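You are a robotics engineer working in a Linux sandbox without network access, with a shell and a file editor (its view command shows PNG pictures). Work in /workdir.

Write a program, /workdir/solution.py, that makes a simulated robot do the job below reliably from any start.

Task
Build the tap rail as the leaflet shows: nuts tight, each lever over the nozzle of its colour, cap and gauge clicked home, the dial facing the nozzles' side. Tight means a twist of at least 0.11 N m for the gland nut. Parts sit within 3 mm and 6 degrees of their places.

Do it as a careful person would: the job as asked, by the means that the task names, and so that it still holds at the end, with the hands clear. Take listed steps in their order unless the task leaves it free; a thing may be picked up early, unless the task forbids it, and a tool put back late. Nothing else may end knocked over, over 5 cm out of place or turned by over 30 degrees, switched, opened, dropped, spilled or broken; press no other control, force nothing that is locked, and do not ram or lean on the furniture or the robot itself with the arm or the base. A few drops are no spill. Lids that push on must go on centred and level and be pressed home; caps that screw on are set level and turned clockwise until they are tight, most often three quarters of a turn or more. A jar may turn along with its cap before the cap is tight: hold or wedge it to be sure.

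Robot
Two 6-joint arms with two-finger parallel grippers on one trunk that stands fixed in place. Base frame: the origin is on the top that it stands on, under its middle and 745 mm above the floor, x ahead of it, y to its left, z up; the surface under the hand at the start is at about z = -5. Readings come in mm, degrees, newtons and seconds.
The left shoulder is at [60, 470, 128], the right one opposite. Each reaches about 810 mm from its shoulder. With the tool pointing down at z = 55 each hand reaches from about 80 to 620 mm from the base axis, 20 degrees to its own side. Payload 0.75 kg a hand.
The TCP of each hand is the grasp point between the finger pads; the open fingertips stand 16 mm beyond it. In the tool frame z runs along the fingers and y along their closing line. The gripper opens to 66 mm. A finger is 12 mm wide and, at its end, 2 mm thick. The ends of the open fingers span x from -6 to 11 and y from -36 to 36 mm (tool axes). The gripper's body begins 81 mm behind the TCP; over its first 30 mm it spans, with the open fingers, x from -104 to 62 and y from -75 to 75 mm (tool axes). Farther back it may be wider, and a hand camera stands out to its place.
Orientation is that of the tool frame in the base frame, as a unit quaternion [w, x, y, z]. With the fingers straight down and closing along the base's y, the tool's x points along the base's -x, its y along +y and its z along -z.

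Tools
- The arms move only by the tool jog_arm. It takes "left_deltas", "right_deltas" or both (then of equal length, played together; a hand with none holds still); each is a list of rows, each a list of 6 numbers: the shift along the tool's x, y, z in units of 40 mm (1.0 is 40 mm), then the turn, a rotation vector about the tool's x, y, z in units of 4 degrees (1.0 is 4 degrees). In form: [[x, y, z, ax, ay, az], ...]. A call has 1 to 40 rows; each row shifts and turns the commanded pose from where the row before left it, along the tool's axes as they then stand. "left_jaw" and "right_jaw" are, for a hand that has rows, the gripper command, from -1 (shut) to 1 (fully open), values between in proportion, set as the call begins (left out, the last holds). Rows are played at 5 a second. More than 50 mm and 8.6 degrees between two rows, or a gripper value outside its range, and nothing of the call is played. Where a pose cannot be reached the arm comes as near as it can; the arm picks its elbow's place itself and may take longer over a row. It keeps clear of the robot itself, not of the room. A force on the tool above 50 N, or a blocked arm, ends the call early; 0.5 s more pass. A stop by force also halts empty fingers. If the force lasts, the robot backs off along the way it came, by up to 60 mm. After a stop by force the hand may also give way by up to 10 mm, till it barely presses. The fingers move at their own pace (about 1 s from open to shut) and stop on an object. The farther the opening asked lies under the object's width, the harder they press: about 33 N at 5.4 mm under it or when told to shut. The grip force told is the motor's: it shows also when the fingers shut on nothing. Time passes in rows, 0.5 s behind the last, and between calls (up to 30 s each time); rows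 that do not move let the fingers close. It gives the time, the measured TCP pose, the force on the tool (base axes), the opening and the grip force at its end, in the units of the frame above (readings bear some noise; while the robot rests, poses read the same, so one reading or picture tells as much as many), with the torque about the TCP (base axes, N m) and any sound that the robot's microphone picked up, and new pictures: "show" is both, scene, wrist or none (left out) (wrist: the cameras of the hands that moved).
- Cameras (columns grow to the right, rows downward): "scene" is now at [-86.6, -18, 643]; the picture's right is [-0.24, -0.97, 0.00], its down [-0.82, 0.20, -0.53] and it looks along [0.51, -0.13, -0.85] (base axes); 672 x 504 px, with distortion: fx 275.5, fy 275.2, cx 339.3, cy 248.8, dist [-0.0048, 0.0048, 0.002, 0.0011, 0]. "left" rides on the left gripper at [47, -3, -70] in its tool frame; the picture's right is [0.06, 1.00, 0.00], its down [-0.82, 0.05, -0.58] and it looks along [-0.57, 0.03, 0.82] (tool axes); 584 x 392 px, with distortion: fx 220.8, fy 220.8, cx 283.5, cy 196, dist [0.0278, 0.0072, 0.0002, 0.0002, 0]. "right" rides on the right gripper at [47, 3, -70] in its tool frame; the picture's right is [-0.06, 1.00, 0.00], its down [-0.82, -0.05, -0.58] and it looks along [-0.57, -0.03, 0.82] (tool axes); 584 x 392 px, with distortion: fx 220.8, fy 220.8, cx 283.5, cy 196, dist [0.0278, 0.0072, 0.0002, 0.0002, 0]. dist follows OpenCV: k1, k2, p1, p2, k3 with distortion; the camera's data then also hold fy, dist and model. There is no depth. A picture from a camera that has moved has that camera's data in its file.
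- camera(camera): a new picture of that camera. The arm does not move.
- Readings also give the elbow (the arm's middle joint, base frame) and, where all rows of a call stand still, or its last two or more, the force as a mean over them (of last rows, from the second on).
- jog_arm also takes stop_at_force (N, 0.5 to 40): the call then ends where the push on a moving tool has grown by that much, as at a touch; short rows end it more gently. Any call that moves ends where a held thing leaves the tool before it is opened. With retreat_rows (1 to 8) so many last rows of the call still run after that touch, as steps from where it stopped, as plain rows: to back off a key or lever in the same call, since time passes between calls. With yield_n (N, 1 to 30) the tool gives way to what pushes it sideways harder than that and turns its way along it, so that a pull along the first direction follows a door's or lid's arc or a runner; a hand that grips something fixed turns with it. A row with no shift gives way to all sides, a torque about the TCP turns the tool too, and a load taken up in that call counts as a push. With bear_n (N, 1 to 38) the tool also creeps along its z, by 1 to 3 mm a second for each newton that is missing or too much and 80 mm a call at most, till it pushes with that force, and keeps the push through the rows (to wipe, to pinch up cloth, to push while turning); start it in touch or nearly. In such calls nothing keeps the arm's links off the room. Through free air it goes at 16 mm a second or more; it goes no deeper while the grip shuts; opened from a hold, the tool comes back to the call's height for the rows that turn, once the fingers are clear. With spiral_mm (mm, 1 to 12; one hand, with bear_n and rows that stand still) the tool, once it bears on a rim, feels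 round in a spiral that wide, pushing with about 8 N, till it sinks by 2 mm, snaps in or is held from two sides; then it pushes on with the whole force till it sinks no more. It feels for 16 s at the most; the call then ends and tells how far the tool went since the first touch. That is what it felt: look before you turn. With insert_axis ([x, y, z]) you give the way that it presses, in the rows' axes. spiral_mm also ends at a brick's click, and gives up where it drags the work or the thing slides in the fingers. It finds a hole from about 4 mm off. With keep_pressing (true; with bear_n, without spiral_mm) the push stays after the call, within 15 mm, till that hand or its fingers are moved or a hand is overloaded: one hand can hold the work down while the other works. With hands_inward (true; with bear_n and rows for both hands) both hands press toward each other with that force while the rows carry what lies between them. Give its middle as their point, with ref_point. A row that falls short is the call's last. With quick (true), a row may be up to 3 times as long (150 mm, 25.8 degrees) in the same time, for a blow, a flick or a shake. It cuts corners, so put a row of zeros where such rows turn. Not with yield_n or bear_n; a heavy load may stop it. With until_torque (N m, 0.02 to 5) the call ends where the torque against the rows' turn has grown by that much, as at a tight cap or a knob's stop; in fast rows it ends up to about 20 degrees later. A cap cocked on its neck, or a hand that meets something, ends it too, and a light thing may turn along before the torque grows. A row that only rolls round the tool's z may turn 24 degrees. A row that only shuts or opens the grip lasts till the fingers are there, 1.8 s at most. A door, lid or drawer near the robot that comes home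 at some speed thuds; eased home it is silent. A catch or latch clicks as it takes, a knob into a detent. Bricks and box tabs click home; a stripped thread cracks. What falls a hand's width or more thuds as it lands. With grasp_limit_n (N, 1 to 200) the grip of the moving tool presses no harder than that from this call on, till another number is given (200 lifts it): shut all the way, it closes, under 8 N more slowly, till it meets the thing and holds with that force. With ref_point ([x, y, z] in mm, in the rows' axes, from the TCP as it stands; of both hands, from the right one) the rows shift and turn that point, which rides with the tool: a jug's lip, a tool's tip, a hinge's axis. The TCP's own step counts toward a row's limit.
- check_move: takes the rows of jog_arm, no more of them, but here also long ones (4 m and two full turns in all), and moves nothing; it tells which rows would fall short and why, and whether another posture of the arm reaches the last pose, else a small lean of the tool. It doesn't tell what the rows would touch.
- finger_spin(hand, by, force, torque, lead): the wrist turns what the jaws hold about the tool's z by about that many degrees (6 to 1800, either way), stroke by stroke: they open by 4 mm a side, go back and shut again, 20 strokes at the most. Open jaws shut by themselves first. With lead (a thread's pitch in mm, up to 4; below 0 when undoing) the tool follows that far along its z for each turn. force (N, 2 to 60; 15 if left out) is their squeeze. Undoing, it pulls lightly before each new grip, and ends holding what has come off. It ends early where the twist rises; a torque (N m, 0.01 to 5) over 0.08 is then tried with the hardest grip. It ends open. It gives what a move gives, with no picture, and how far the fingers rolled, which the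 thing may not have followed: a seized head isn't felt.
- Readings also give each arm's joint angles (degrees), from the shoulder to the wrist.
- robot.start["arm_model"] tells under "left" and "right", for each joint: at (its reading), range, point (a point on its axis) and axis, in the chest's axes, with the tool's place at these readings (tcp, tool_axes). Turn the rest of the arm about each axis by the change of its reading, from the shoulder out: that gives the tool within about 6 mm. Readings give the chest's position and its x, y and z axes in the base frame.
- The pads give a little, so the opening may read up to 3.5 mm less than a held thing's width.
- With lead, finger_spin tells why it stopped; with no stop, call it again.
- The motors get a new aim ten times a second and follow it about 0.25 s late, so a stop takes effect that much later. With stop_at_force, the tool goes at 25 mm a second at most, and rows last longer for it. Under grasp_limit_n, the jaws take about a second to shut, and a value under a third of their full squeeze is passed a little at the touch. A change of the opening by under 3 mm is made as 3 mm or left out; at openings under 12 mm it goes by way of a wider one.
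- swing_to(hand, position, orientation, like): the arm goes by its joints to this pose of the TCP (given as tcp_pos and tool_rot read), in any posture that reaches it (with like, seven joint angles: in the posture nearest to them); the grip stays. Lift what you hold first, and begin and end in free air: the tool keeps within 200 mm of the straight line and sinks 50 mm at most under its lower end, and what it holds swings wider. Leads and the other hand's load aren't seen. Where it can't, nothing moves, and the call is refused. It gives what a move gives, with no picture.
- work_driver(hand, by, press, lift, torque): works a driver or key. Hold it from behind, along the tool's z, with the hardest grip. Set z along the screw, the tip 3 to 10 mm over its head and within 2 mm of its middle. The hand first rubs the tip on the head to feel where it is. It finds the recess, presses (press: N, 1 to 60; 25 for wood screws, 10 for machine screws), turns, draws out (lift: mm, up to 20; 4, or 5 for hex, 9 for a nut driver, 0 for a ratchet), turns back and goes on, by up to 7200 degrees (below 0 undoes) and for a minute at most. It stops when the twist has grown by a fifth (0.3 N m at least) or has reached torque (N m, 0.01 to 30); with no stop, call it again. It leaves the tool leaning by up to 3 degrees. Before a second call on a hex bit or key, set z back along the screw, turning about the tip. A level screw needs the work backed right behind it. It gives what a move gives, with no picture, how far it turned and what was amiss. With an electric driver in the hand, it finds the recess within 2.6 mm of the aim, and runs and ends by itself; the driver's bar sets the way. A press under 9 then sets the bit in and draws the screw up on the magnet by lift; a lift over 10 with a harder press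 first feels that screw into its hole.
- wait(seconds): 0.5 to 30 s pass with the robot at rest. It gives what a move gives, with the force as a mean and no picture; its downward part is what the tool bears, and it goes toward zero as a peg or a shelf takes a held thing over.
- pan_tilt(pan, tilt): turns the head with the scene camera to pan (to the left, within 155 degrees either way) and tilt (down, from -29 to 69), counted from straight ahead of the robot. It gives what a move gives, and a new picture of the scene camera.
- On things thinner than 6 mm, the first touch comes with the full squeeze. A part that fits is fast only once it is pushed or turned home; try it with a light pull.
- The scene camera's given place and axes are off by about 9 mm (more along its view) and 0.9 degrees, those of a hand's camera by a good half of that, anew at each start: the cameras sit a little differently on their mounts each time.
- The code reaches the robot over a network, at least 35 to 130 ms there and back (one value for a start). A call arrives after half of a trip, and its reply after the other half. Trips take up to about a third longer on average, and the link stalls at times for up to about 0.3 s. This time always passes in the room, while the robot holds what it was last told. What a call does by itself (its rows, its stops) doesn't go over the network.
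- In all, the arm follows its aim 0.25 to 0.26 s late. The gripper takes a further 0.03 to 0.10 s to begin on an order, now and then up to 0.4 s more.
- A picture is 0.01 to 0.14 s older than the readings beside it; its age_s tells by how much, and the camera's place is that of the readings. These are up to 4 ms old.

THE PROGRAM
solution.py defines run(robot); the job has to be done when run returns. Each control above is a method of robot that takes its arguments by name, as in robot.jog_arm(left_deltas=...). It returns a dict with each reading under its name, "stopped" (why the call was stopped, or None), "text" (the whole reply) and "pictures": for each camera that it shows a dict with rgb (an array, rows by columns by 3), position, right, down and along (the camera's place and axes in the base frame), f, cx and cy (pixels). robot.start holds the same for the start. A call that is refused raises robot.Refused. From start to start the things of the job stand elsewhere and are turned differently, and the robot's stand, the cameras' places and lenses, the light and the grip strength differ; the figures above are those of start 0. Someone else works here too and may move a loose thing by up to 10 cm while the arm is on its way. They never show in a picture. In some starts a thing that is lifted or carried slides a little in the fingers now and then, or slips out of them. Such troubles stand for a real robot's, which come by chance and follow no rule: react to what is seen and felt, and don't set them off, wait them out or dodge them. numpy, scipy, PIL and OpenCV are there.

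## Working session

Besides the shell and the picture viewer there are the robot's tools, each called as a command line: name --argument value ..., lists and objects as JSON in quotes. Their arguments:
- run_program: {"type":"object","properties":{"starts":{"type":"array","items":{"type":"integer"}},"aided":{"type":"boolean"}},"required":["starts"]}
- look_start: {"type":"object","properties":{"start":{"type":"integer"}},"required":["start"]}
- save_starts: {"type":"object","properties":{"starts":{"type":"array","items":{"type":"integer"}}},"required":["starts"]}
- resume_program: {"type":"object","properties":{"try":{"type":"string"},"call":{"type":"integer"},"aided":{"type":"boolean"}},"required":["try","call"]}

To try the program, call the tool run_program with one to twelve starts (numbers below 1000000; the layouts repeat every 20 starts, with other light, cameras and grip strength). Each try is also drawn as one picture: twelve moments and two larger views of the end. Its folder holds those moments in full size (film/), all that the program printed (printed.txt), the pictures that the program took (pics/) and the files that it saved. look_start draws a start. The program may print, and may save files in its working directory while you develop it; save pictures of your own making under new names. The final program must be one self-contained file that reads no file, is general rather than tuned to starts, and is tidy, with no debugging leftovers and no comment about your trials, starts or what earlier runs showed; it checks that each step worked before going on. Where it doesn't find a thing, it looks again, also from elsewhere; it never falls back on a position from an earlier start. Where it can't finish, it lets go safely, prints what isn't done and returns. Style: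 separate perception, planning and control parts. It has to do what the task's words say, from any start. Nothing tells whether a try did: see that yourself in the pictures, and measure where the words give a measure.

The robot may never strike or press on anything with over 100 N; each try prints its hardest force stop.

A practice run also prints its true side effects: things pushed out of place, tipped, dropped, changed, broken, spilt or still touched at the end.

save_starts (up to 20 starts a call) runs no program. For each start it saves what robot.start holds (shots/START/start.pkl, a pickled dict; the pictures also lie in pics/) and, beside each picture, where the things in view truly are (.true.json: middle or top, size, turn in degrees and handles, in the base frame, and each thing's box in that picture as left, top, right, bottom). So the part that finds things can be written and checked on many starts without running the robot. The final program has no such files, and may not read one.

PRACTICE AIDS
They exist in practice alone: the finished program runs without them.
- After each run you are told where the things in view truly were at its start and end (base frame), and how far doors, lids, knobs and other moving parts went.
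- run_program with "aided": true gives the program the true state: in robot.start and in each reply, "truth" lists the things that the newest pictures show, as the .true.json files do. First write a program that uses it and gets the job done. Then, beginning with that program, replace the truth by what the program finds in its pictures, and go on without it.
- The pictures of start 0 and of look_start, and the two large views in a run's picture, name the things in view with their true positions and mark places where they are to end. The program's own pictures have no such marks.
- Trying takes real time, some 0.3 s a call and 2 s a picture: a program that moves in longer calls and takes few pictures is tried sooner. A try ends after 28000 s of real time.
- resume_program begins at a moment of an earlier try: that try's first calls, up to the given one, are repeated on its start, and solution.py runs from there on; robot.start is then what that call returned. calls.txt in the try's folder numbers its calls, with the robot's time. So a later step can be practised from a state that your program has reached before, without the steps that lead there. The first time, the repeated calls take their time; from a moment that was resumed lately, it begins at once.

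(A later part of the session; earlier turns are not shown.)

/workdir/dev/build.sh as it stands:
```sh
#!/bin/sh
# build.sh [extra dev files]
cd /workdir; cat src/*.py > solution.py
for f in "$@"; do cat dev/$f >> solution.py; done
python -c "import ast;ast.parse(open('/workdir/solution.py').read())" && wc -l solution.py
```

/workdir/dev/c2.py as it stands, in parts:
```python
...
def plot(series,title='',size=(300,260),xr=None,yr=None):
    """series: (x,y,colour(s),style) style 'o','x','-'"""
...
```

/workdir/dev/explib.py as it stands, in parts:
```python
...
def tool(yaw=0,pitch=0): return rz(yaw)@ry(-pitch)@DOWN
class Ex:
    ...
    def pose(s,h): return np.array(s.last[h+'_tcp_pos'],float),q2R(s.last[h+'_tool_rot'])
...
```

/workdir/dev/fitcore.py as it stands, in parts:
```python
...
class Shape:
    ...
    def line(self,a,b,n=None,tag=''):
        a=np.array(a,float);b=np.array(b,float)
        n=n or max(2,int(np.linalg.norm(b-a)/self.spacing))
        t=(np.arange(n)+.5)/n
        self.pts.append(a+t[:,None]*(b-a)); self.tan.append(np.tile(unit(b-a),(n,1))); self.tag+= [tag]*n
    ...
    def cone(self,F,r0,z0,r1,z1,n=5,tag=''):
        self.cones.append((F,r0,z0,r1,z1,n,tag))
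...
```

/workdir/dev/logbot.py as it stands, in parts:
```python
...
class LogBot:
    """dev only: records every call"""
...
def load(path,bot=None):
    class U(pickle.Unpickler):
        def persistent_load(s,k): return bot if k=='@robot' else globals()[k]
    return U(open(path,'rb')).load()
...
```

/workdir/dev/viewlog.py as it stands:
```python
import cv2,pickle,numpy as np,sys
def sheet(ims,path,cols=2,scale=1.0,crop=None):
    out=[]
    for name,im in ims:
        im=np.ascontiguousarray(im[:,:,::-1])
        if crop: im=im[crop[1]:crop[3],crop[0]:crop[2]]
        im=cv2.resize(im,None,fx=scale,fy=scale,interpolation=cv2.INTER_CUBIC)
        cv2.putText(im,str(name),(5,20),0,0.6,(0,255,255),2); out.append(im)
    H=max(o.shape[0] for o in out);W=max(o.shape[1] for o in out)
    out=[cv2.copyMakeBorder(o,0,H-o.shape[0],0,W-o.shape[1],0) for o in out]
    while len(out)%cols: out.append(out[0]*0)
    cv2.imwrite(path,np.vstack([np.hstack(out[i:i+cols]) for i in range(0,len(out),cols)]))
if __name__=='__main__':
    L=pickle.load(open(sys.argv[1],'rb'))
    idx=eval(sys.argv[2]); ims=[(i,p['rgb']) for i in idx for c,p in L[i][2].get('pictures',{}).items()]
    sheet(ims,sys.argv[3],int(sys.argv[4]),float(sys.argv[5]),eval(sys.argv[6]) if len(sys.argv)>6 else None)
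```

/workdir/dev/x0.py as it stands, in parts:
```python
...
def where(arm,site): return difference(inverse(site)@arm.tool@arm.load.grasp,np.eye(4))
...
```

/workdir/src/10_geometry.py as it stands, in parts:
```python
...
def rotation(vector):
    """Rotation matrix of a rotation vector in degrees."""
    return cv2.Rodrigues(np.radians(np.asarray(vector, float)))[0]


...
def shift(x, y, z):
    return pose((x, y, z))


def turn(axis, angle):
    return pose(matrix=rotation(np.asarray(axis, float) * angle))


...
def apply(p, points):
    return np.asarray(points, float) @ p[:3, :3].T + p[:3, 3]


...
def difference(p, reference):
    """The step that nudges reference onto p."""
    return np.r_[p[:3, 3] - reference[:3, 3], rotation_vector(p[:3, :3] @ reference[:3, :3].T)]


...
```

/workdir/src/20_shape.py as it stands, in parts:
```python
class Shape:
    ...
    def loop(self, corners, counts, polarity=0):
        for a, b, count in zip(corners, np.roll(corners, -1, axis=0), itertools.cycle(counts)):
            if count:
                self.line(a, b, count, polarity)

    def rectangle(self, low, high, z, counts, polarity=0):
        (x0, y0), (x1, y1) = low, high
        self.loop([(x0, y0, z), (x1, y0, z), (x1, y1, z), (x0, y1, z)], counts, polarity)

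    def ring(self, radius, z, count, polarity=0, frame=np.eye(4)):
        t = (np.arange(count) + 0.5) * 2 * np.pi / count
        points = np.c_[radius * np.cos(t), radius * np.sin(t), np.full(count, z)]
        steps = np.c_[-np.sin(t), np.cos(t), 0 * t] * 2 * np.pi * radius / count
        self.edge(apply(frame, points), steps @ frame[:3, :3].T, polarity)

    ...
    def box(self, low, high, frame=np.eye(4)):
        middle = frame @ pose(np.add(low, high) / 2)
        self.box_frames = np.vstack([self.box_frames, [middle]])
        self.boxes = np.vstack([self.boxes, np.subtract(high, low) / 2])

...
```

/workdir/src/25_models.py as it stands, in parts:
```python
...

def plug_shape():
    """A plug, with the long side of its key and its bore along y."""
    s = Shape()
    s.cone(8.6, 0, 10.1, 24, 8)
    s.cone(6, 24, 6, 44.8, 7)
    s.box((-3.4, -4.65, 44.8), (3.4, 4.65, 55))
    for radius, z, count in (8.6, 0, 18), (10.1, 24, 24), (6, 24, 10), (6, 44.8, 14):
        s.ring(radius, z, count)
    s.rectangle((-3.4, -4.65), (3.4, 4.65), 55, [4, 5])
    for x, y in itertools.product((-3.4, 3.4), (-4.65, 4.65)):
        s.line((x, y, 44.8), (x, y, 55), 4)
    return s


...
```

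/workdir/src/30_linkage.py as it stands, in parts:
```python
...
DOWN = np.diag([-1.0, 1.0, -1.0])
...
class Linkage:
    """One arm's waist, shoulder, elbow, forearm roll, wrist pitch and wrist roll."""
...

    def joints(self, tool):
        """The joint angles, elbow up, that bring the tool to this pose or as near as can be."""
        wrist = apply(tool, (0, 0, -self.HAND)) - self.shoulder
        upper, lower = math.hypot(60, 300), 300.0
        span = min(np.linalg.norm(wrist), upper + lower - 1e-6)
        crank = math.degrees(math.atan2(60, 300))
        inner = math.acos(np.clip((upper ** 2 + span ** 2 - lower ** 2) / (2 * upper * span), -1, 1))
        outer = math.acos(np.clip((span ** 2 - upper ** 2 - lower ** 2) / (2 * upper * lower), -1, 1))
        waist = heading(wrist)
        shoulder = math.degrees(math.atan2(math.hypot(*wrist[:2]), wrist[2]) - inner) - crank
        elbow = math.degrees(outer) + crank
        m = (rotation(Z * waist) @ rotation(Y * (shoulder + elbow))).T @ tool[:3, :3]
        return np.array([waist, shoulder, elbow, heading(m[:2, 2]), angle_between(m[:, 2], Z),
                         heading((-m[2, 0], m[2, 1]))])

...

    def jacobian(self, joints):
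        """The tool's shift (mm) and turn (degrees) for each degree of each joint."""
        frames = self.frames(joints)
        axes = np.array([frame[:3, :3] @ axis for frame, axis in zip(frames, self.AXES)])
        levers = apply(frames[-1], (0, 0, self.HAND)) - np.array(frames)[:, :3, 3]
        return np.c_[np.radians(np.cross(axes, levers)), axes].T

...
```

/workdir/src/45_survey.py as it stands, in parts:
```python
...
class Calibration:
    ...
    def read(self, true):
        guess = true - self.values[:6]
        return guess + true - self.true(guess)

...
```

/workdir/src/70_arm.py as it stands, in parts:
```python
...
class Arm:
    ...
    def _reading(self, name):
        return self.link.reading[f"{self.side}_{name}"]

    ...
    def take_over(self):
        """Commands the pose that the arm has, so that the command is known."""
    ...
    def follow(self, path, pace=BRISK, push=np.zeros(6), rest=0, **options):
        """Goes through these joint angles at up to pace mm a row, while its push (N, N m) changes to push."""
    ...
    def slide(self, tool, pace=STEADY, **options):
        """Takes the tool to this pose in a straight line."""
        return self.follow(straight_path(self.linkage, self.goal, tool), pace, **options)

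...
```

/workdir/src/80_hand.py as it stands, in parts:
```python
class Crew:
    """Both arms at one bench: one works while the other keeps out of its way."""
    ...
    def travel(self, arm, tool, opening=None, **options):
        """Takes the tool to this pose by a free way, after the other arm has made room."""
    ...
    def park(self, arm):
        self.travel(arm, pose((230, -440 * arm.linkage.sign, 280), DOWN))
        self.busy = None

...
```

run_program --starts '[21,2]'

```text
start 21: the program ran to its end; ended at 146 s after 139 calls; force stops 0; side effects: none; picture: runs/017_start21/film.png
truly, at the start (base frame, mm): tap rail middle [272.0, -47.0, 27.0], turned -19.0 degrees; taper plug middle [352.0, 256.0, 37.0], turned 84.0 degrees; red tap lever middle [466.0, -436.0, 17.0], turned -90.0 degrees; taper plug middle [409.0, 172.0, 37.0], turned -136.0 degrees; yellow tap lever middle [228.0, -256.0, 9.0], turned -98.0 degrees; taper plug middle [366.0, 177.0, 37.0], turned -51.0 degrees; blue tap lever middle [393.0, -270.0, 17.0], turned -59.0 degrees; gland nut middle [272.0, 319.0, 14.0], turned 13.0 degrees; gland nut middle [390.0, 318.0, 17.0], turned 46.0 degrees; gland nut middle [248.0, 117.0, 17.0], turned 10.0 degrees; blanking cap middle [153.0, 225.0, 10.0], turned 27.0 degrees; pressure gauge middle [327.0, -438.0, 21.0], turned 129.0 degrees; tap rail parts board middle [311.0, 215.0, 13.0], turned -87.0 degrees; tap rail parts board middle [363.0, -351.0, 12.0], turned -89.0 degrees; tap rail leaflet middle [585.0, -80.0, 132.0], turned -86.0 degrees
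truly, at the end (base frame, mm): tap rail middle [272.0, -47.0, 27.0], turned -19.0 degrees; taper plug middle [352.0, 256.0, 37.0], turned 84.0 degrees; red tap lever middle [466.0, -436.0, 17.0], turned -90.0 degrees; taper plug middle [409.0, 172.0, 37.0], turned -136.0 degrees; yellow tap lever middle [228.0, -256.0, 9.0], turned -98.0 degrees; taper plug middle [366.0, 177.0, 37.0], turned -51.0 degrees; blue tap lever middle [393.0, -270.0, 17.0], turned -59.0 degrees; gland nut middle [272.0, 319.0, 14.0], turned 13.0 degrees; gland nut middle [390.0, 318.0, 17.0], turned 46.0 degrees; gland nut middle [248.0, 117.0, 17.0], turned 10.0 degrees; blanking cap middle [153.0, 225.0, 10.0], turned 27.0 degrees; pressure gauge middle [327.0, -438.0, 21.0], turned 129.0 degrees; tap rail leaflet middle [585.0, -80.0, 132.0], turned -86.0 degrees; tap rail parts board middle [311.0, 215.0, 13.0], turned -87.0 degrees; tap rail parts board middle [363.0, -351.0, 12.0], turned -89.0 degrees
creep [ 0.04 -0.16  0.22 -0.   -0.05  0.01]
creep [ 0.09  0.07 -0.1  -0.    0.02  0.01]
creep [-0.09 -0.07  0.1  -0.   -0.02 -0.01]
creep [-0.06 -0.89 -0.03 -0.08 -0.02 -0.  ]
creep [-0.06 -0.61  0.82 -0.08 -0.6  -0.01]
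creep [ 0.   -0.08 -0.3   0.    0.2  -0.  ]
creep [ 0.    0.03  0.09  0.   -0.06 -0.  ]
creep [-0.94 -1.77  2.03  0.02 -0.92  0.02]
creep [0. 0. 0. 0. 0. 0.]
creep [0. 0. 0. 0. 0. 0.]
creep [-0.24  0.28 -0.38  0.31  0.4  -0.04]
creep [0. 0. 0. 0. 0. 0.]

start 2: the program ran to its end; ended at 150 s after 139 calls; force stops 0; side effects: none; picture: runs/017_start2/film.png
truly, at the start (base frame, mm): tap rail middle [259.0, 62.0, 20.0], turned -159.0 degrees; taper plug middle [288.0, 366.0, 30.0], turned 28.0 degrees; red tap lever middle [260.0, -111.0, 10.0], turned -86.0 degrees; taper plug middle [404.0, 308.0, 30.0], turned 142.0 degrees; yellow tap lever middle [306.0, -293.0, 10.0], turned -116.0 degrees; taper plug middle [208.0, 298.0, 30.0], turned -5.0 degrees; blue tap lever middle [349.0, -214.0, 7.0], turned 99.0 degrees; gland nut middle [328.0, 458.0, 6.0], turned 176.0 degrees; gland nut middle [258.0, 465.0, 7.0], turned 155.0 degrees; gland nut middle [285.0, 313.0, 10.0], turned -32.0 degrees; blanking cap middle [240.0, 387.0, 13.0], turned 75.0 degrees; pressure gauge middle [271.0, -179.0, 14.0], turned 150.0 degrees; tap rail leaflet middle [528.0, 38.0, 125.0], turned -97.0 degrees; tap rail parts board middle [228.0, -204.0, 5.0], turned -97.0 degrees; tap rail parts board middle [299.0, 351.0, 6.0], turned -97.0 degrees
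truly, at the end (base frame, mm): tap rail middle [259.0, 62.0, 20.0], turned -159.0 degrees; taper plug middle [288.0, 366.0, 30.0], turned 28.0 degrees; red tap lever middle [260.0, -111.0, 10.0], turned -86.0 degrees; taper plug middle [404.0, 308.0, 30.0], turned 142.0 degrees; yellow tap lever middle [306.0, -293.0, 10.0], turned -116.0 degrees; taper plug middle [208.0, 298.0, 30.0], turned -5.0 degrees; blue tap lever middle [349.0, -214.0, 7.0], turned 99.0 degrees; gland nut middle [328.0, 458.0, 6.0], turned 176.0 degrees; gland nut middle [258.0, 465.0, 7.0], turned 155.0 degrees; gland nut middle [285.0, 313.0, 10.0], turned -32.0 degrees; blanking cap middle [240.0, 387.0, 13.0], turned 75.0 degrees; pressure gauge middle [271.0, -179.0, 14.0], turned 150.0 degrees; tap rail parts board middle [228.0, -204.0, 5.0], turned -97.0 degrees; tap rail leaflet middle [528.0, 38.0, 125.0], turned -97.0 degrees; tap rail parts board middle [299.0, 351.0, 6.0], turned -97.0 degrees
creep [-0.04  0.16 -0.22  0.    0.05 -0.01]
creep [ 0.04 -0.16  0.21 -0.   -0.05  0.  ]
creep [ 0.26  0.22 -0.29 -0.43  0.14  0.16]
creep [ 0.3   0.06 -0.08 -0.43  0.1   0.05]
creep [-0.32 -0.06  0.09  0.   -0.02  0.07]
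creep [-0.23 -0.13 -0.5   0.    0.33 -0.14]
creep [-0.58  0.13  0.23 -0.   -0.18 -0.07]
creep [ 0.14  0.05 -0.07  0.    0.01  0.02]
creep [0. 0. 0. 0. 0. 0.]
creep [-0.05 -0.04  0.59  0.   -0.3  -0.01]
creep [0. 0. 0. 0. 0. 0.]
creep [0. 0. 0. 0. 0. 0.]
```

```bash
cd /workdir/dev; cat > t.py <<'E'
from c2 import *
R=sum((pickle.load(open(d+'/rec.pkl','rb')) for d in glob.glob('/workdir/runs/017*')),[]); mm=np.array([8.5,8.5,7,3.8,3.8,1.]); ims=[]
dq=np.array([r[2] for r in R])*mm; got=np.array([r[4]-r[3] for r in R])*mm; n=np.array([r[1] for r in R]); rev=np.sign(dq)!=np.sign(np.roll(dq,1,0))
for j in range(6):
    col=np.where(rev[:,j,None],(255,0,0),(0,0,255))
    ims.append(plot([(dq[:,j]+np.random.randn(len(n))*.03,got[:,j]-dq[:,j],col,'o')],f'joint {j} err vs step',(480,330),yr=(-3,3)))
    print(j,[round(float(np.std((got-dq)[n==k,j])),2) for k in(1,2,3)],[round(float(np.median(np.abs(got-dq)[np.isclose(abs(dq[:,j]),s),j])),2) for s in(.2,.4,.8,1.6,3.2)])
sheet(ims,'/workdir/v/a.png',3)
E
python t.py
```

```text
0 [1.13, 0.89, 0.82] [0.21, 0.44, 0.74, 0.86, 0.74]
1 [1.46, 1.43, 1.09] [0.52, 0.62, 1.02, 1.26, 1.26]
2 [1.86, 1.61, 1.68] [0.82, 0.8, 0.83, 1.35, 1.58]
3 [0.74, 0.55, 0.67] [0.47, 0.28, 0.46, 0.43, 0.52]
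4 [0.92, 0.95, 0.84] [0.55, 0.63, 0.51, 0.66, 0.77]
5 [0.23, 0.2, 0.24] [0.08, 0.16, 0.19, 0.1, 0.17]
```

View /workdir/v/a.png

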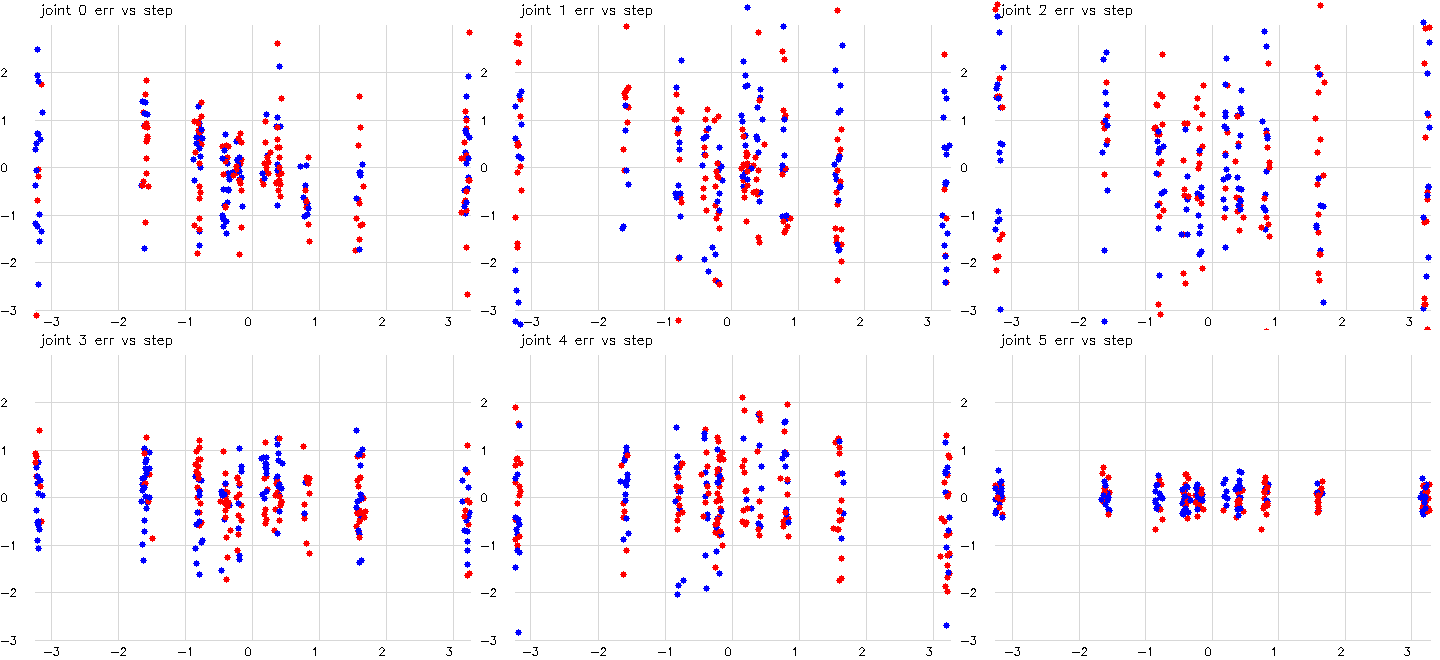

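```bash
cd /workdir/dev; cat > t.py <<'E'
from c2 import *
ims=[]; mm=np.array([8.5,8.5,7,3.8,3.8,1.]); S=[[] for j in range(6)]
cols=iter([(255,0,0),(0,0,255),(0,160,0),(200,120,0)])
for d in glob.glob('/workdir/runs/017*'):
  for side in('left','right'):
    R=[r for r in pickle.load(open(d+'/rec.pkl','rb')) if r[0]==side]; c=next(cols)
    drive=np.array([r[5]-r[3] for r in R])*mm; got=np.array([r[4]-r[3] for r in R])*mm
    for j in range(6): S[j].append((drive[:,j],got[:,j],c,'o'))
for j in (0,1,2,3,4): ims.append(plot(S[j],f'joint {j} moved vs aim-before',(520,420)))
sheet(ims,'/workdir/v/a.png',3)
E
python t.py
```

```text
(no output)
```

View /workdir/v/a.png

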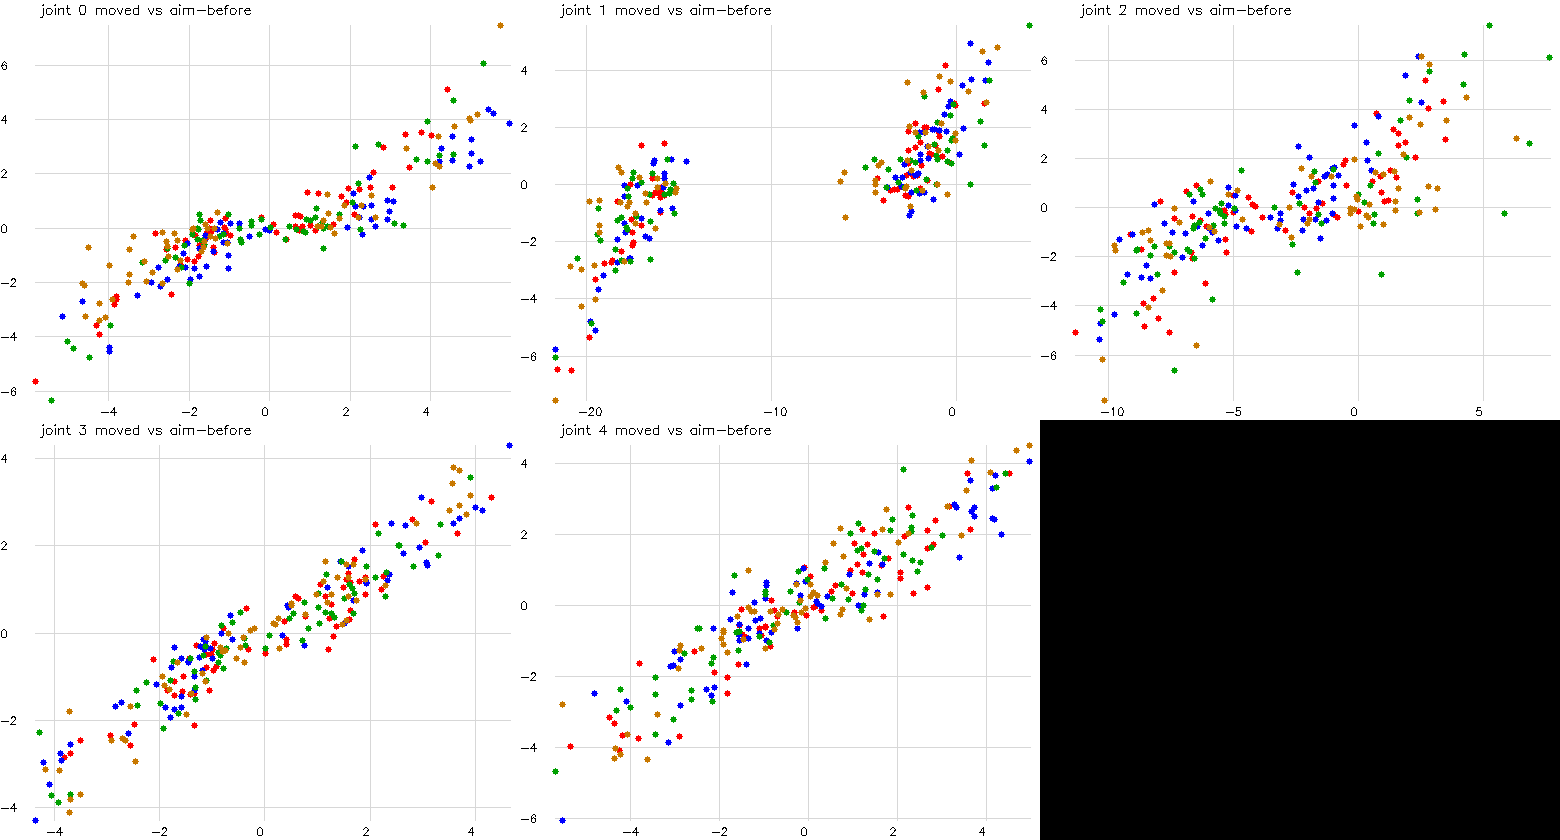

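```bash
cd /workdir; cat > dev/x7.py <<'E'
def steer(arm,cols,gain,wayscale,n=5,zt=1.5):
    out=[]
    for k in range(n+1):
        e=difference(arm.linkage.tool(arm.goal),arm.tool); out.append((np.hypot(*e[:2]),e[2]))
        if k==n: break
        if out[-1][0]<.3 and abs(e[2])<zt: continue
        rows=[0,1,5]; cs=list(cols)
        if abs(e[2])>zt: rows+=[2]; cs+=[1]
        st=np.linalg.pinv(arm.linkage.jacobian(arm.goal)[rows][:,cs])@e[rows]
        arm.trim[cs]+=gain*st; arm.way[cs]=np.clip(arm.way[cs]+st/wayscale,-1,1); arm.follow([arm.goal],3)
    return out
def run(robot):
    b=LogBot(robot); c=Crew(b); rng=np.random.default_rng(1); rec=collections.defaultdict(list); dips=[]
    try:
        for arm in c.arms.values(): arm.take_over(); c.park(arm)
        for side,p in(('left',(260,30,150)),('right',(330,-60,150))):
            arm=c.arms[side]; T0=pose(p,rotation(Z*30)@DOWN); c.travel(arm,T0,rest=1)
            for k in range(24):
                cfg=[((3,4,5),.7,.15),((0,4,5),.7,.15),((3,4,5),.7,.05),((0,4,5),.7,.05)][k%4]
                arm.trim[:]=0; T=shift(*rng.normal(0,10,2),0)@T0; arm.slide(shift(0,0,20)@T); arm.slide(T,7)
                rec[cfg].append(steer(arm,*cfg))
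                a=arm.tool; o=[]
                for dz in(-4,-4,10):
                    cs=[0,1,4,5]; st=np.linalg.pinv(arm.linkage.jacobian(arm.goal)[[0,1,2,5]][:,cs])@[0,0,dz,0]; q=arm.goal.copy(); q[cs]+=st*([0,1,0,0] if k%8<4 else 1); arm.follow([q],3); d=difference(arm.tool,a)[:3]; o+=list(rotation(-Z*q[0])@d)
                dips.append([k%8<4]+o)
        for cfg,v in rec.items(): v=np.abs(np.array(v)); print(cfg,'lat',np.sqrt((v[...,0]**2).mean(0)),(v[...,0]<.4).mean(0),'z',np.sqrt((v[...,1]**2).mean(0)))
        d=np.array(dips)
        for m in(1,0): print('pure' if m else 'comp',d[d[:,0]==m,1:].mean(0),d[d[:,0]==m,1:].std(0))
    finally: pass
E
sh dev/build.sh logbot.py x7.py
```

```text
1207 solution.py
```

run_program --starts '[2]' --aided true

```text
start 2: the program ran to its end; ended at 536 s after 453 calls; force stops 0; side effects: none; picture: runs/018_start2/film.png
truly, at the start (base frame, mm): tap rail middle [259.0, 62.0, 20.0], turned -159.0 degrees; taper plug middle [288.0, 366.0, 30.0], turned 28.0 degrees; red tap lever middle [260.0, -111.0, 10.0], turned -86.0 degrees; taper plug middle [404.0, 308.0, 30.0], turned 142.0 degrees; yellow tap lever middle [306.0, -293.0, 10.0], turned -116.0 degrees; taper plug middle [208.0, 298.0, 30.0], turned -5.0 degrees; blue tap lever middle [349.0, -214.0, 7.0], turned 99.0 degrees; gland nut middle [328.0, 458.0, 6.0], turned 176.0 degrees; gland nut middle [258.0, 465.0, 7.0], turned 155.0 degrees; gland nut middle [285.0, 313.0, 10.0], turned -32.0 degrees; blanking cap middle [240.0, 387.0, 13.0], turned 75.0 degrees; pressure gauge middle [271.0, -179.0, 14.0], turned 150.0 degrees; tap rail leaflet middle [528.0, 38.0, 125.0], turned -97.0 degrees; tap rail parts board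 middle [228.0, -204.0, 5.0], turned -97.0 degrees; tap rail parts board middle [299.0, 351.0, 6.0], turned -97.0 degrees
truly, at the end (base frame, mm): tap rail middle [259.0, 62.0, 20.0], turned -159.0 degrees; taper plug middle [288.0, 366.0, 30.0], turned 28.0 degrees; red tap lever middle [260.0, -111.0, 10.0], turned -86.0 degrees; taper plug middle [404.0, 308.0, 30.0], turned 142.0 degrees; yellow tap lever middle [306.0, -293.0, 10.0], turned -116.0 degrees; taper plug middle [208.0, 298.0, 30.0], turned -5.0 degrees; blue tap lever middle [349.0, -214.0, 7.0], turned 99.0 degrees; gland nut middle [328.0, 458.0, 6.0], turned 176.0 degrees; gland nut middle [258.0, 465.0, 7.0], turned 155.0 degrees; gland nut middle [285.0, 313.0, 10.0], turned -32.0 degrees; blanking cap middle [240.0, 387.0, 13.0], turned 75.0 degrees; pressure gauge middle [271.0, -179.0, 14.0], turned 150.0 degrees; tap rail parts board middle [228.0, -204.0, 5.0], turned -97.0 degrees; tap rail leaflet middle [528.0, 38.0, 125.0], turned -97.0 degrees; tap rail parts board middle [299.0, 351.0, 6.0], turned -97.0 degrees
((3, 4, 5), 0.7, 0.15) lat [1.67 1.19 0.73 0.49 0.47 0.58] [0.   0.   0.25 0.42 0.67 0.67] z [1.83 2.41 1.59 1.95 1.64 1.28]
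((0, 4, 5), 0.7, 0.15) lat [1.71 1.23 0.93 0.76 0.65 0.71] [0.   0.08 0.17 0.17 0.17 0.5 ] z [2.89 2.42 1.46 1.78 1.43 2.23]
((3, 4, 5), 0.7, 0.05) lat [1.67 1.23 0.8  0.63 0.66 0.68] [0.   0.08 0.25 0.33 0.5  0.5 ] z [2.57 1.94 1.29 1.49 1.37 1.28]
((0, 4, 5), 0.7, 0.05) lat [1.62 1.07 0.79 0.6  0.55 0.46] [0.08 0.08 0.33 0.5  0.5  0.58] z [2.35 1.92 1.74 2.17 1.18 1.21]
pure [ 0.42  0.23 -5.02  0.28  0.22 -9.14 -0.58  0.11  1.67] [0.87 0.56 1.89 1.05 0.69 1.92 1.01 0.73 1.95]
comp [ 0.11  0.19 -5.15 -0.29  0.18 -9.55 -0.55 -0.01  2.07] [0.8  0.43 1.76 0.93 0.48 1.93 1.01 0.59 2.27]
```

```bash
cd /workdir; python - <<'E'
s=open('dev/x7.py').read()
s=s[:s.index('def run')]+'''def run(robot):
    b=LogBot(robot); c=Crew(b); rng=np.random.default_rng(1); dips=collections.defaultdict(list); raw=[]
    for arm in c.arms.values(): arm.take_over(); c.park(arm)
    for side,p in(('left',(260,30,150)),('right',(330,-60,150))):
        arm=c.arms[side]; T0=pose(p,rotation(Z*30)@DOWN); c.travel(arm,T0,rest=1)
        for k in range(32):
            cfg=[((),3),((0,2,3,4),3),((2,),3),((0,2,3,4),1)][k%4]
            arm.trim[:]=0; T=shift(*rng.normal(0,10,2),0)@T0; arm.slide(shift(0,0,20)@T); arm.slide(T,7)
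            arm.way[list(cfg[0])]=0; arm.follow([arm.goal],3)
            a=arm.tool; o=[]; q0=arm.read; e0=np.array(arm._reading('elbow'))
            for dz in(-4,-4):
                q=arm.goal.copy(); q[1]+=dz/arm.linkage.jacobian(q)[2,1]; arm.follow([q],cfg[1]); d=difference(arm.tool,a)[:3]; o+=list(rotation(-Z*q[0])@d)
            dips[cfg].append(o); raw.append(np.r_[k%4,arm.read-q0,(rotation(-Z*q[0])@(arm._reading('elbow')-e0))[1],o[3:]])
    for cfg,v in dips.items(): print(cfg,np.mean(v,0),np.std(v,0))
    print(np.array(raw)[:16])
'''
open('dev/x7.py','w').write(s)
E
sh dev/build.sh logbot.py x7.py
```

```text
1204 solution.py
```

run_program --starts '[2]' --aided true

```text
start 2: the program ran to its end; ended at 470 s after 327 calls; force stops 0; side effects: none; picture: runs/019_start2/film.png
truly, at the start (base frame, mm): tap rail middle [259.0, 62.0, 20.0], turned -159.0 degrees; taper plug middle [288.0, 366.0, 30.0], turned 28.0 degrees; red tap lever middle [260.0, -111.0, 10.0], turned -86.0 degrees; taper plug middle [404.0, 308.0, 30.0], turned 142.0 degrees; yellow tap lever middle [306.0, -293.0, 10.0], turned -116.0 degrees; taper plug middle [208.0, 298.0, 30.0], turned -5.0 degrees; blue tap lever middle [349.0, -214.0, 7.0], turned 99.0 degrees; gland nut middle [328.0, 458.0, 6.0], turned 176.0 degrees; gland nut middle [258.0, 465.0, 7.0], turned 155.0 degrees; gland nut middle [285.0, 313.0, 10.0], turned -32.0 degrees; blanking cap middle [240.0, 387.0, 13.0], turned 75.0 degrees; pressure gauge middle [271.0, -179.0, 14.0], turned 150.0 degrees; tap rail leaflet middle [528.0, 38.0, 125.0], turned -97.0 degrees; tap rail parts board middle [228.0, -204.0, 5.0], turned -97.0 degrees; tap rail parts board middle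 [299.0, 351.0, 6.0], turned -97.0 degrees
truly, at the end (base frame, mm): tap rail middle [259.0, 62.0, 20.0], turned -159.0 degrees; taper plug middle [288.0, 366.0, 30.0], turned 28.0 degrees; red tap lever middle [260.0, -111.0, 10.0], turned -86.0 degrees; taper plug middle [404.0, 308.0, 30.0], turned 142.0 degrees; yellow tap lever middle [306.0, -293.0, 10.0], turned -116.0 degrees; taper plug middle [208.0, 298.0, 30.0], turned -5.0 degrees; blue tap lever middle [349.0, -214.0, 7.0], turned 99.0 degrees; gland nut middle [328.0, 458.0, 6.0], turned 176.0 degrees; gland nut middle [258.0, 465.0, 7.0], turned 155.0 degrees; gland nut middle [285.0, 313.0, 10.0], turned -32.0 degrees; blanking cap middle [240.0, 387.0, 13.0], turned 75.0 degrees; pressure gauge middle [271.0, -179.0, 14.0], turned 150.0 degrees; tap rail parts board middle [228.0, -204.0, 5.0], turned -97.0 degrees; tap rail leaflet middle [528.0, 38.0, 125.0], turned -97.0 degrees; tap rail parts board middle [299.0, 351.0, 6.0], turned -97.0 degrees
((), 3) [ -0.31   0.05  -6.08  -0.42  -0.04 -10.06] [0.46 0.26 2.39 0.5  0.23 2.96]
((0, 2, 3, 4), 3) [ 0.6   0.08 -4.67  0.41  0.01 -9.42] [0.43 0.22 3.05 0.62 0.19 2.53]
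((2,), 3) [ 1.    0.02 -4.72  0.92  0.04 -9.02] [0.6  0.33 2.45 0.68 0.44 2.39]
((0, 2, 3, 4), 1) [ 0.63 -0.09 -4.29  0.59  0.02 -8.71] [0.35 0.29 2.37 0.56 0.38 2.61]
[[  0.     0.01   1.23  -0.02   0.     0.07   0.01  -0.19   0.27   0.1  -10.2 ]
 [  1.     0.07   0.66   0.09  -0.1    0.08   0.08  -0.17  -0.42   0.3   -6.2 ]
 [  2.     0.05   1.33  -0.16  -0.06  -0.23   0.05  -0.49   1.88   0.21 -10.4 ]
 [  3.     0.02   0.99  -0.03  -0.1   -0.14   0.03   0.2    0.9   -0.19  -8.1 ]
 [  0.     0.05   0.9    0.26  -0.05  -0.1    0.06  -0.69  -0.41   0.3   -8.9 ]
 [  1.     0.04   1.16  -0.    -0.18  -0.2    0.06  -0.09   1.08  -0.28  -9.7 ]
 [  2.     0.05   1.18   0.01  -0.2   -0.23  -0.04   0.66   1.18  -0.3  -10.  ]
 [  3.    -0.03   1.01   0.03   0.17  -0.02  -0.05   0.22   0.26   0.32  -8.5 ]
 [  0.    -0.01   0.72   0.63   0.04  -0.43  -0.01   0.9   -0.76   0.02  -9.4 ]
 [  1.    -0.01   1.12   0.16   0.07  -0.02  -0.02   0.46  -0.14   0.17 -10.3 ]
 [  2.     0.03   1.06   0.18   0.02  -0.43   0.36   1.14   1.15   0.36  -9.9 ]
 [  3.    -0.03   0.97   0.09   0.02  -0.36   0.08  -0.34   1.25  -0.17  -8.6 ]
 [  0.    -0.     0.5    0.48  -0.05  -0.29   0.    -0.67  -0.7   -0.16  -6.8 ]
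 [  1.     0.01   1.4   -0.01  -0.14  -0.09  -0.09   0.61   0.82  -0.37 -11.8 ]
 [  2.     0.07   1.39  -0.17   0.01   0.17   0.07   0.77   0.52   0.64 -10.8 ]
 [  3.     0.02   0.49   0.11   0.07  -0.27   0.49   0.11   0.67   0.45  -4.9 ]]
```

```bash
cd /workdir/dev; cat > t.py <<'E'
from c2 import *
ims=[(s,pickle.load(open(f'/workdir/shots/{s}/start.pkl','rb'))['pictures']['scene']['rgb']) for s in range(20)]
sheet(ims,'/workdir/v/a.png',4,1.0,(110,150,560,390))
E
python t.py
```

```text
(no output)
```

View /workdir/v/a.png

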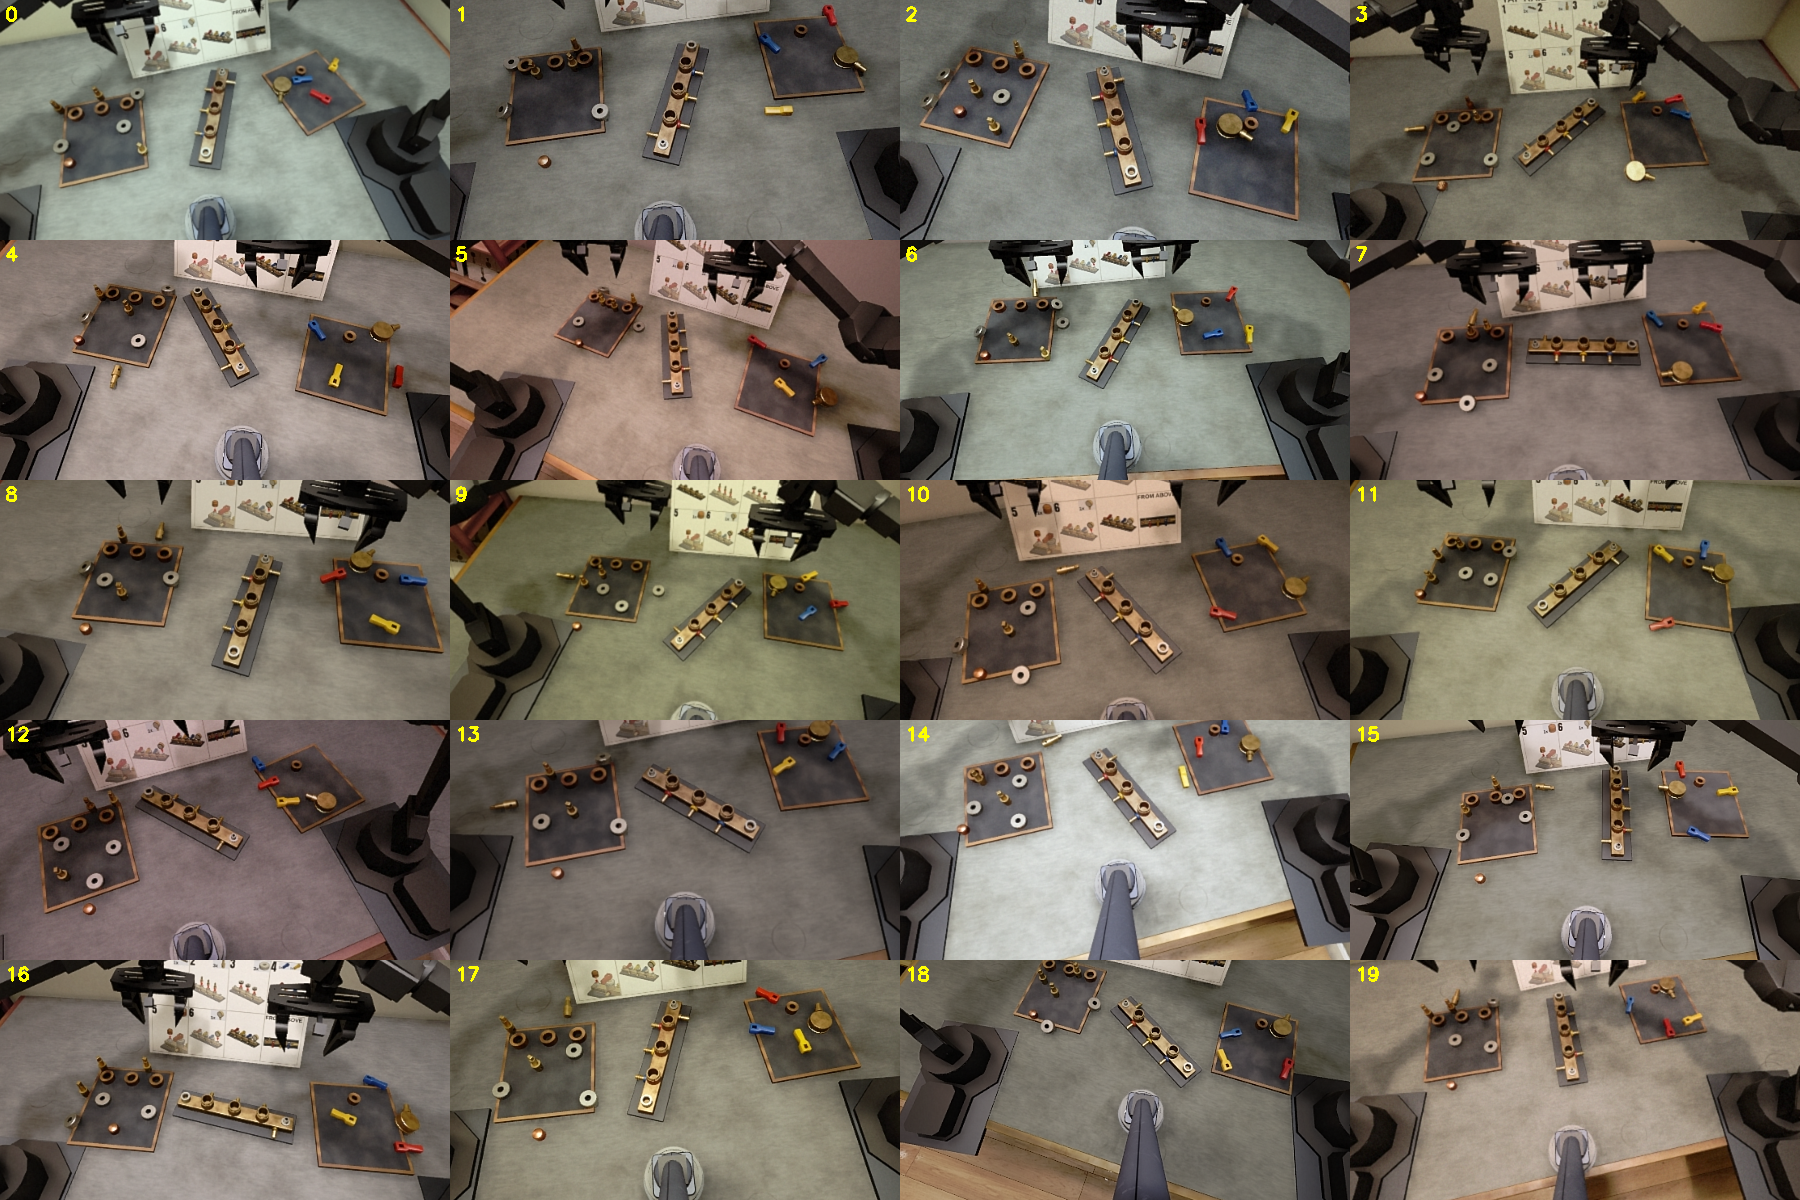

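```bash
cd /workdir; df -h . | tail -1; python - <<'E'
s=open('src/25_models.py').read()
s=s[:s.index('def plug_shape')]+'''def key_shape():
    """The head of a plug's stem: a flat key whose long side runs along y, like the plug's bore."""
    s = Shape()
    s.box((-3.4, -4.65, 44.8), (3.4, 4.65, 55))
    s.rectangle((-3.4, -4.65), (3.4, 4.65), 55, [4, 5])
    for x, y in itertools.product((-3.4, 3.4), (-4.65, 4.65)):
        s.line((x, y, 44.8), (x, y, 55), 4)
    return s


def plug_shape():
    s = key_shape()
    s.cone(8.6, 0, 10.1, 24, 8)
    s.cone(6, 24, 6, 44.8, 7)
    for radius, z, count in (8.6, 0, 18), (10.1, 24, 24), (6, 24, 10), (6, 44.8, 14):
        s.ring(radius, z, count)
    return s


def nut_shape():
    s = Shape()
    s.cone(18, 0, 18, 12.2, 4)
    s.cone(18, 12.2, 16.65, 14)
    for radius, z, count in (17.9, 0, 32), (18, 12.2, 32), (16.65, 14, 32), (6.55, 14, 20):
        s.ring(radius, z, count)
    s.ring(14, 0, 28, 1, turn(X, 180))
    return s


def cap_shape():
    s = Shape()
    s.cone(11.1, 0, 11.1, 15.6, 6)
    s.cone(11.1, 15.6, 9.7, 18.8)
    s.cone(9.7, 18.8, 3, 20)
    for radius, z, count in (11.1, 0, 24), (11.1, 15.6, 24), (9.7, 18.8, 20):
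        s.ring(radius, z, count)
    s.ring(6.6, 0, 18, 1, turn(X, 180))
    return s


def lever_shape():
    """A lever, with its hole about z and its handle toward -y."""
    s = Shape()
    s.box((-9.95, -10, 0), (9.95, 9.8, 14))
    s.box((-6.2, -45.8, 0), (6.2, -10, 14))
    side = [(9.95, 9.8), (9.95, -8.8), (5.85, -15), (6.8, -45.8)]
    plan = side + [(-x, y) for x, y in side[::-1]]
    for z in (0.25, 13.75):
        s.loop([(x, y, z) for x, y in plan], [7, 3, 10, 5, 10, 3, 7, 7])
    hole = [(-3.85, -5.15, 0), (3.85, -5.15, 0), (3.85, 5.15, 0), (-3.85, 5.15, 0)]
    for frame in shift(0, 0, 14), turn(Y, 180):
        s.loop(apply(frame, hole), [4, 5], 1)
    return s


def gauge_shape():
    """The gauge, with z from the tip of its stem upward and its dial toward -y."""
    s, body = Shape(), shift(0, 0, 51.5) @ turn(X, -90)
    s.cone(23.9, -11, 23.9, 10.5, 5, body)
    s.cone(25.2, -11, 25.2, -9.5, 0, body)
    for radius, z, count in (22.8, -11, 36), (25.2, -11, 44), (23.9, 10.5, 44):
        s.ring(radius, z, count, 0, body)
    s.cone(6.05, 0, 6.05, 15.9, 6)
    s.cone(9.1, 15.9, 9.1, 24, 4)
    s.cone(5, 24, 5, 28)
    for radius, z, count in (6.05, 0, 12), (9.1, 15.9, 16), (9.1, 24, 16):
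        s.ring(radius, z, count)
    return s
'''
open('src/25_models.py','w').write(s)

s=open('src/30_linkage.py').read()
a=s.index('    def joints(self, tool)'); b=s.index('    def jacobian')
s=s[:a]+'''    def joints(self, tools):
        """The joint angles, elbow up, that bring the tool to each pose or as near as can be."""
        wrist = tools[..., :3, 3] - self.HAND * tools[..., :3, 2] - self.shoulder
        x, y, z = np.moveaxis(wrist, -1, 0)
        upper, lower, crank = math.hypot(60, 300), 300.0, math.atan2(60, 300)
        span = np.minimum(np.linalg.norm(wrist, axis=-1), upper + lower)
        inner = np.arccos(np.clip((upper ** 2 + span ** 2 - lower ** 2) / (2 * upper * span), -1, 1))
        outer = np.arccos(np.clip((span ** 2 - upper ** 2 - lower ** 2) / (2 * upper * lower), -1, 1))
        waist, shoulder, elbow = np.arctan2(y, x), np.arctan2(np.hypot(x, y), z) - inner - crank, outer + crank
        rows = np.moveaxis(tools[..., :3, :3], (-2, -1), (0, 1))
        outward, across = (np.cos(a) * rows[0] + np.sin(a) * rows[1] for a in (waist, waist + np.pi / 2))
        under, along = (np.cos(a) * outward - np.sin(a) * rows[2]
                        for a in (shoulder + elbow, shoulder + elbow - np.pi / 2))
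        hand = np.arctan2(across[2], under[2]), np.arccos(along[2].clip(-1, 1)), np.arctan2(along[1], -along[0])
        return np.degrees(np.stack([waist, shoulder, elbow, *hand], -1))

    def margin(self, joints):
        """How many degrees the joints are inside the range that is used."""
        return np.minimum(joints - self.LOW, self.HIGH - joints).min(-1)

'''+s[b:]
open('src/30_linkage.py','w').write(s)
E
cd dev; cat > t.py <<'E'
from c2 import *
L=Linkage('left'); q=np.random.uniform(L.LOW,L.HIGH,(200,6)); q[:,1]=np.random.uniform(0,50,200); q[:,2]=np.random.uniform(40,110,200); T=np.array([L.tool(x) for x in q]); print(np.abs(L.joints(T)-q).max(),np.abs(L.joints(T[0])-q[0]).max(),L.joints(T.reshape(10,20,4,4)).shape)
t=time.time(); [L.joints(x) for x in T]; print((time.time()-t)/200)
E
python t.py; ls ../runs/019_start2 ../runs/019_start2/pics; cat ../runs/019_start2/pics/000_left.json; head -5 ../runs/019_start2/calls.txt
```

```text
/dev/vda        252G  1.9G   80G   3% /
1.2079226507921703e-13 1.4210854715202004e-14 (10, 20, 6)
3.7424564361572265e-05
../runs/019_start2:
calls.txt
film
film.png
pics
printed.txt
solution.py

../runs/019_start2/pics:
000_left.json
000_left.png
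000_right.json
000_right.png
000_scene.json
000_scene.png
{"position": [282.7, 336.0, 375.1], "right": [-0.0567, 0.9983, 0.0053], "down": [0.8224, 0.0437, 0.5671], "along": [0.5659, 0.0365, -0.8236], "f": 220.8, "cx": 283.5, "cy": 196.0, "fy": 220.8, "dist": [0.0278, 0.0072, 0.0002, 0.0002, 0], "model": "radial", "age_s": 0.024}1 0.8 s swing_to
2 2.6 s jog_arm
3 3.4 s swing_to
4 6.7 s jog_arm
5 10.3 s jog_arm
```

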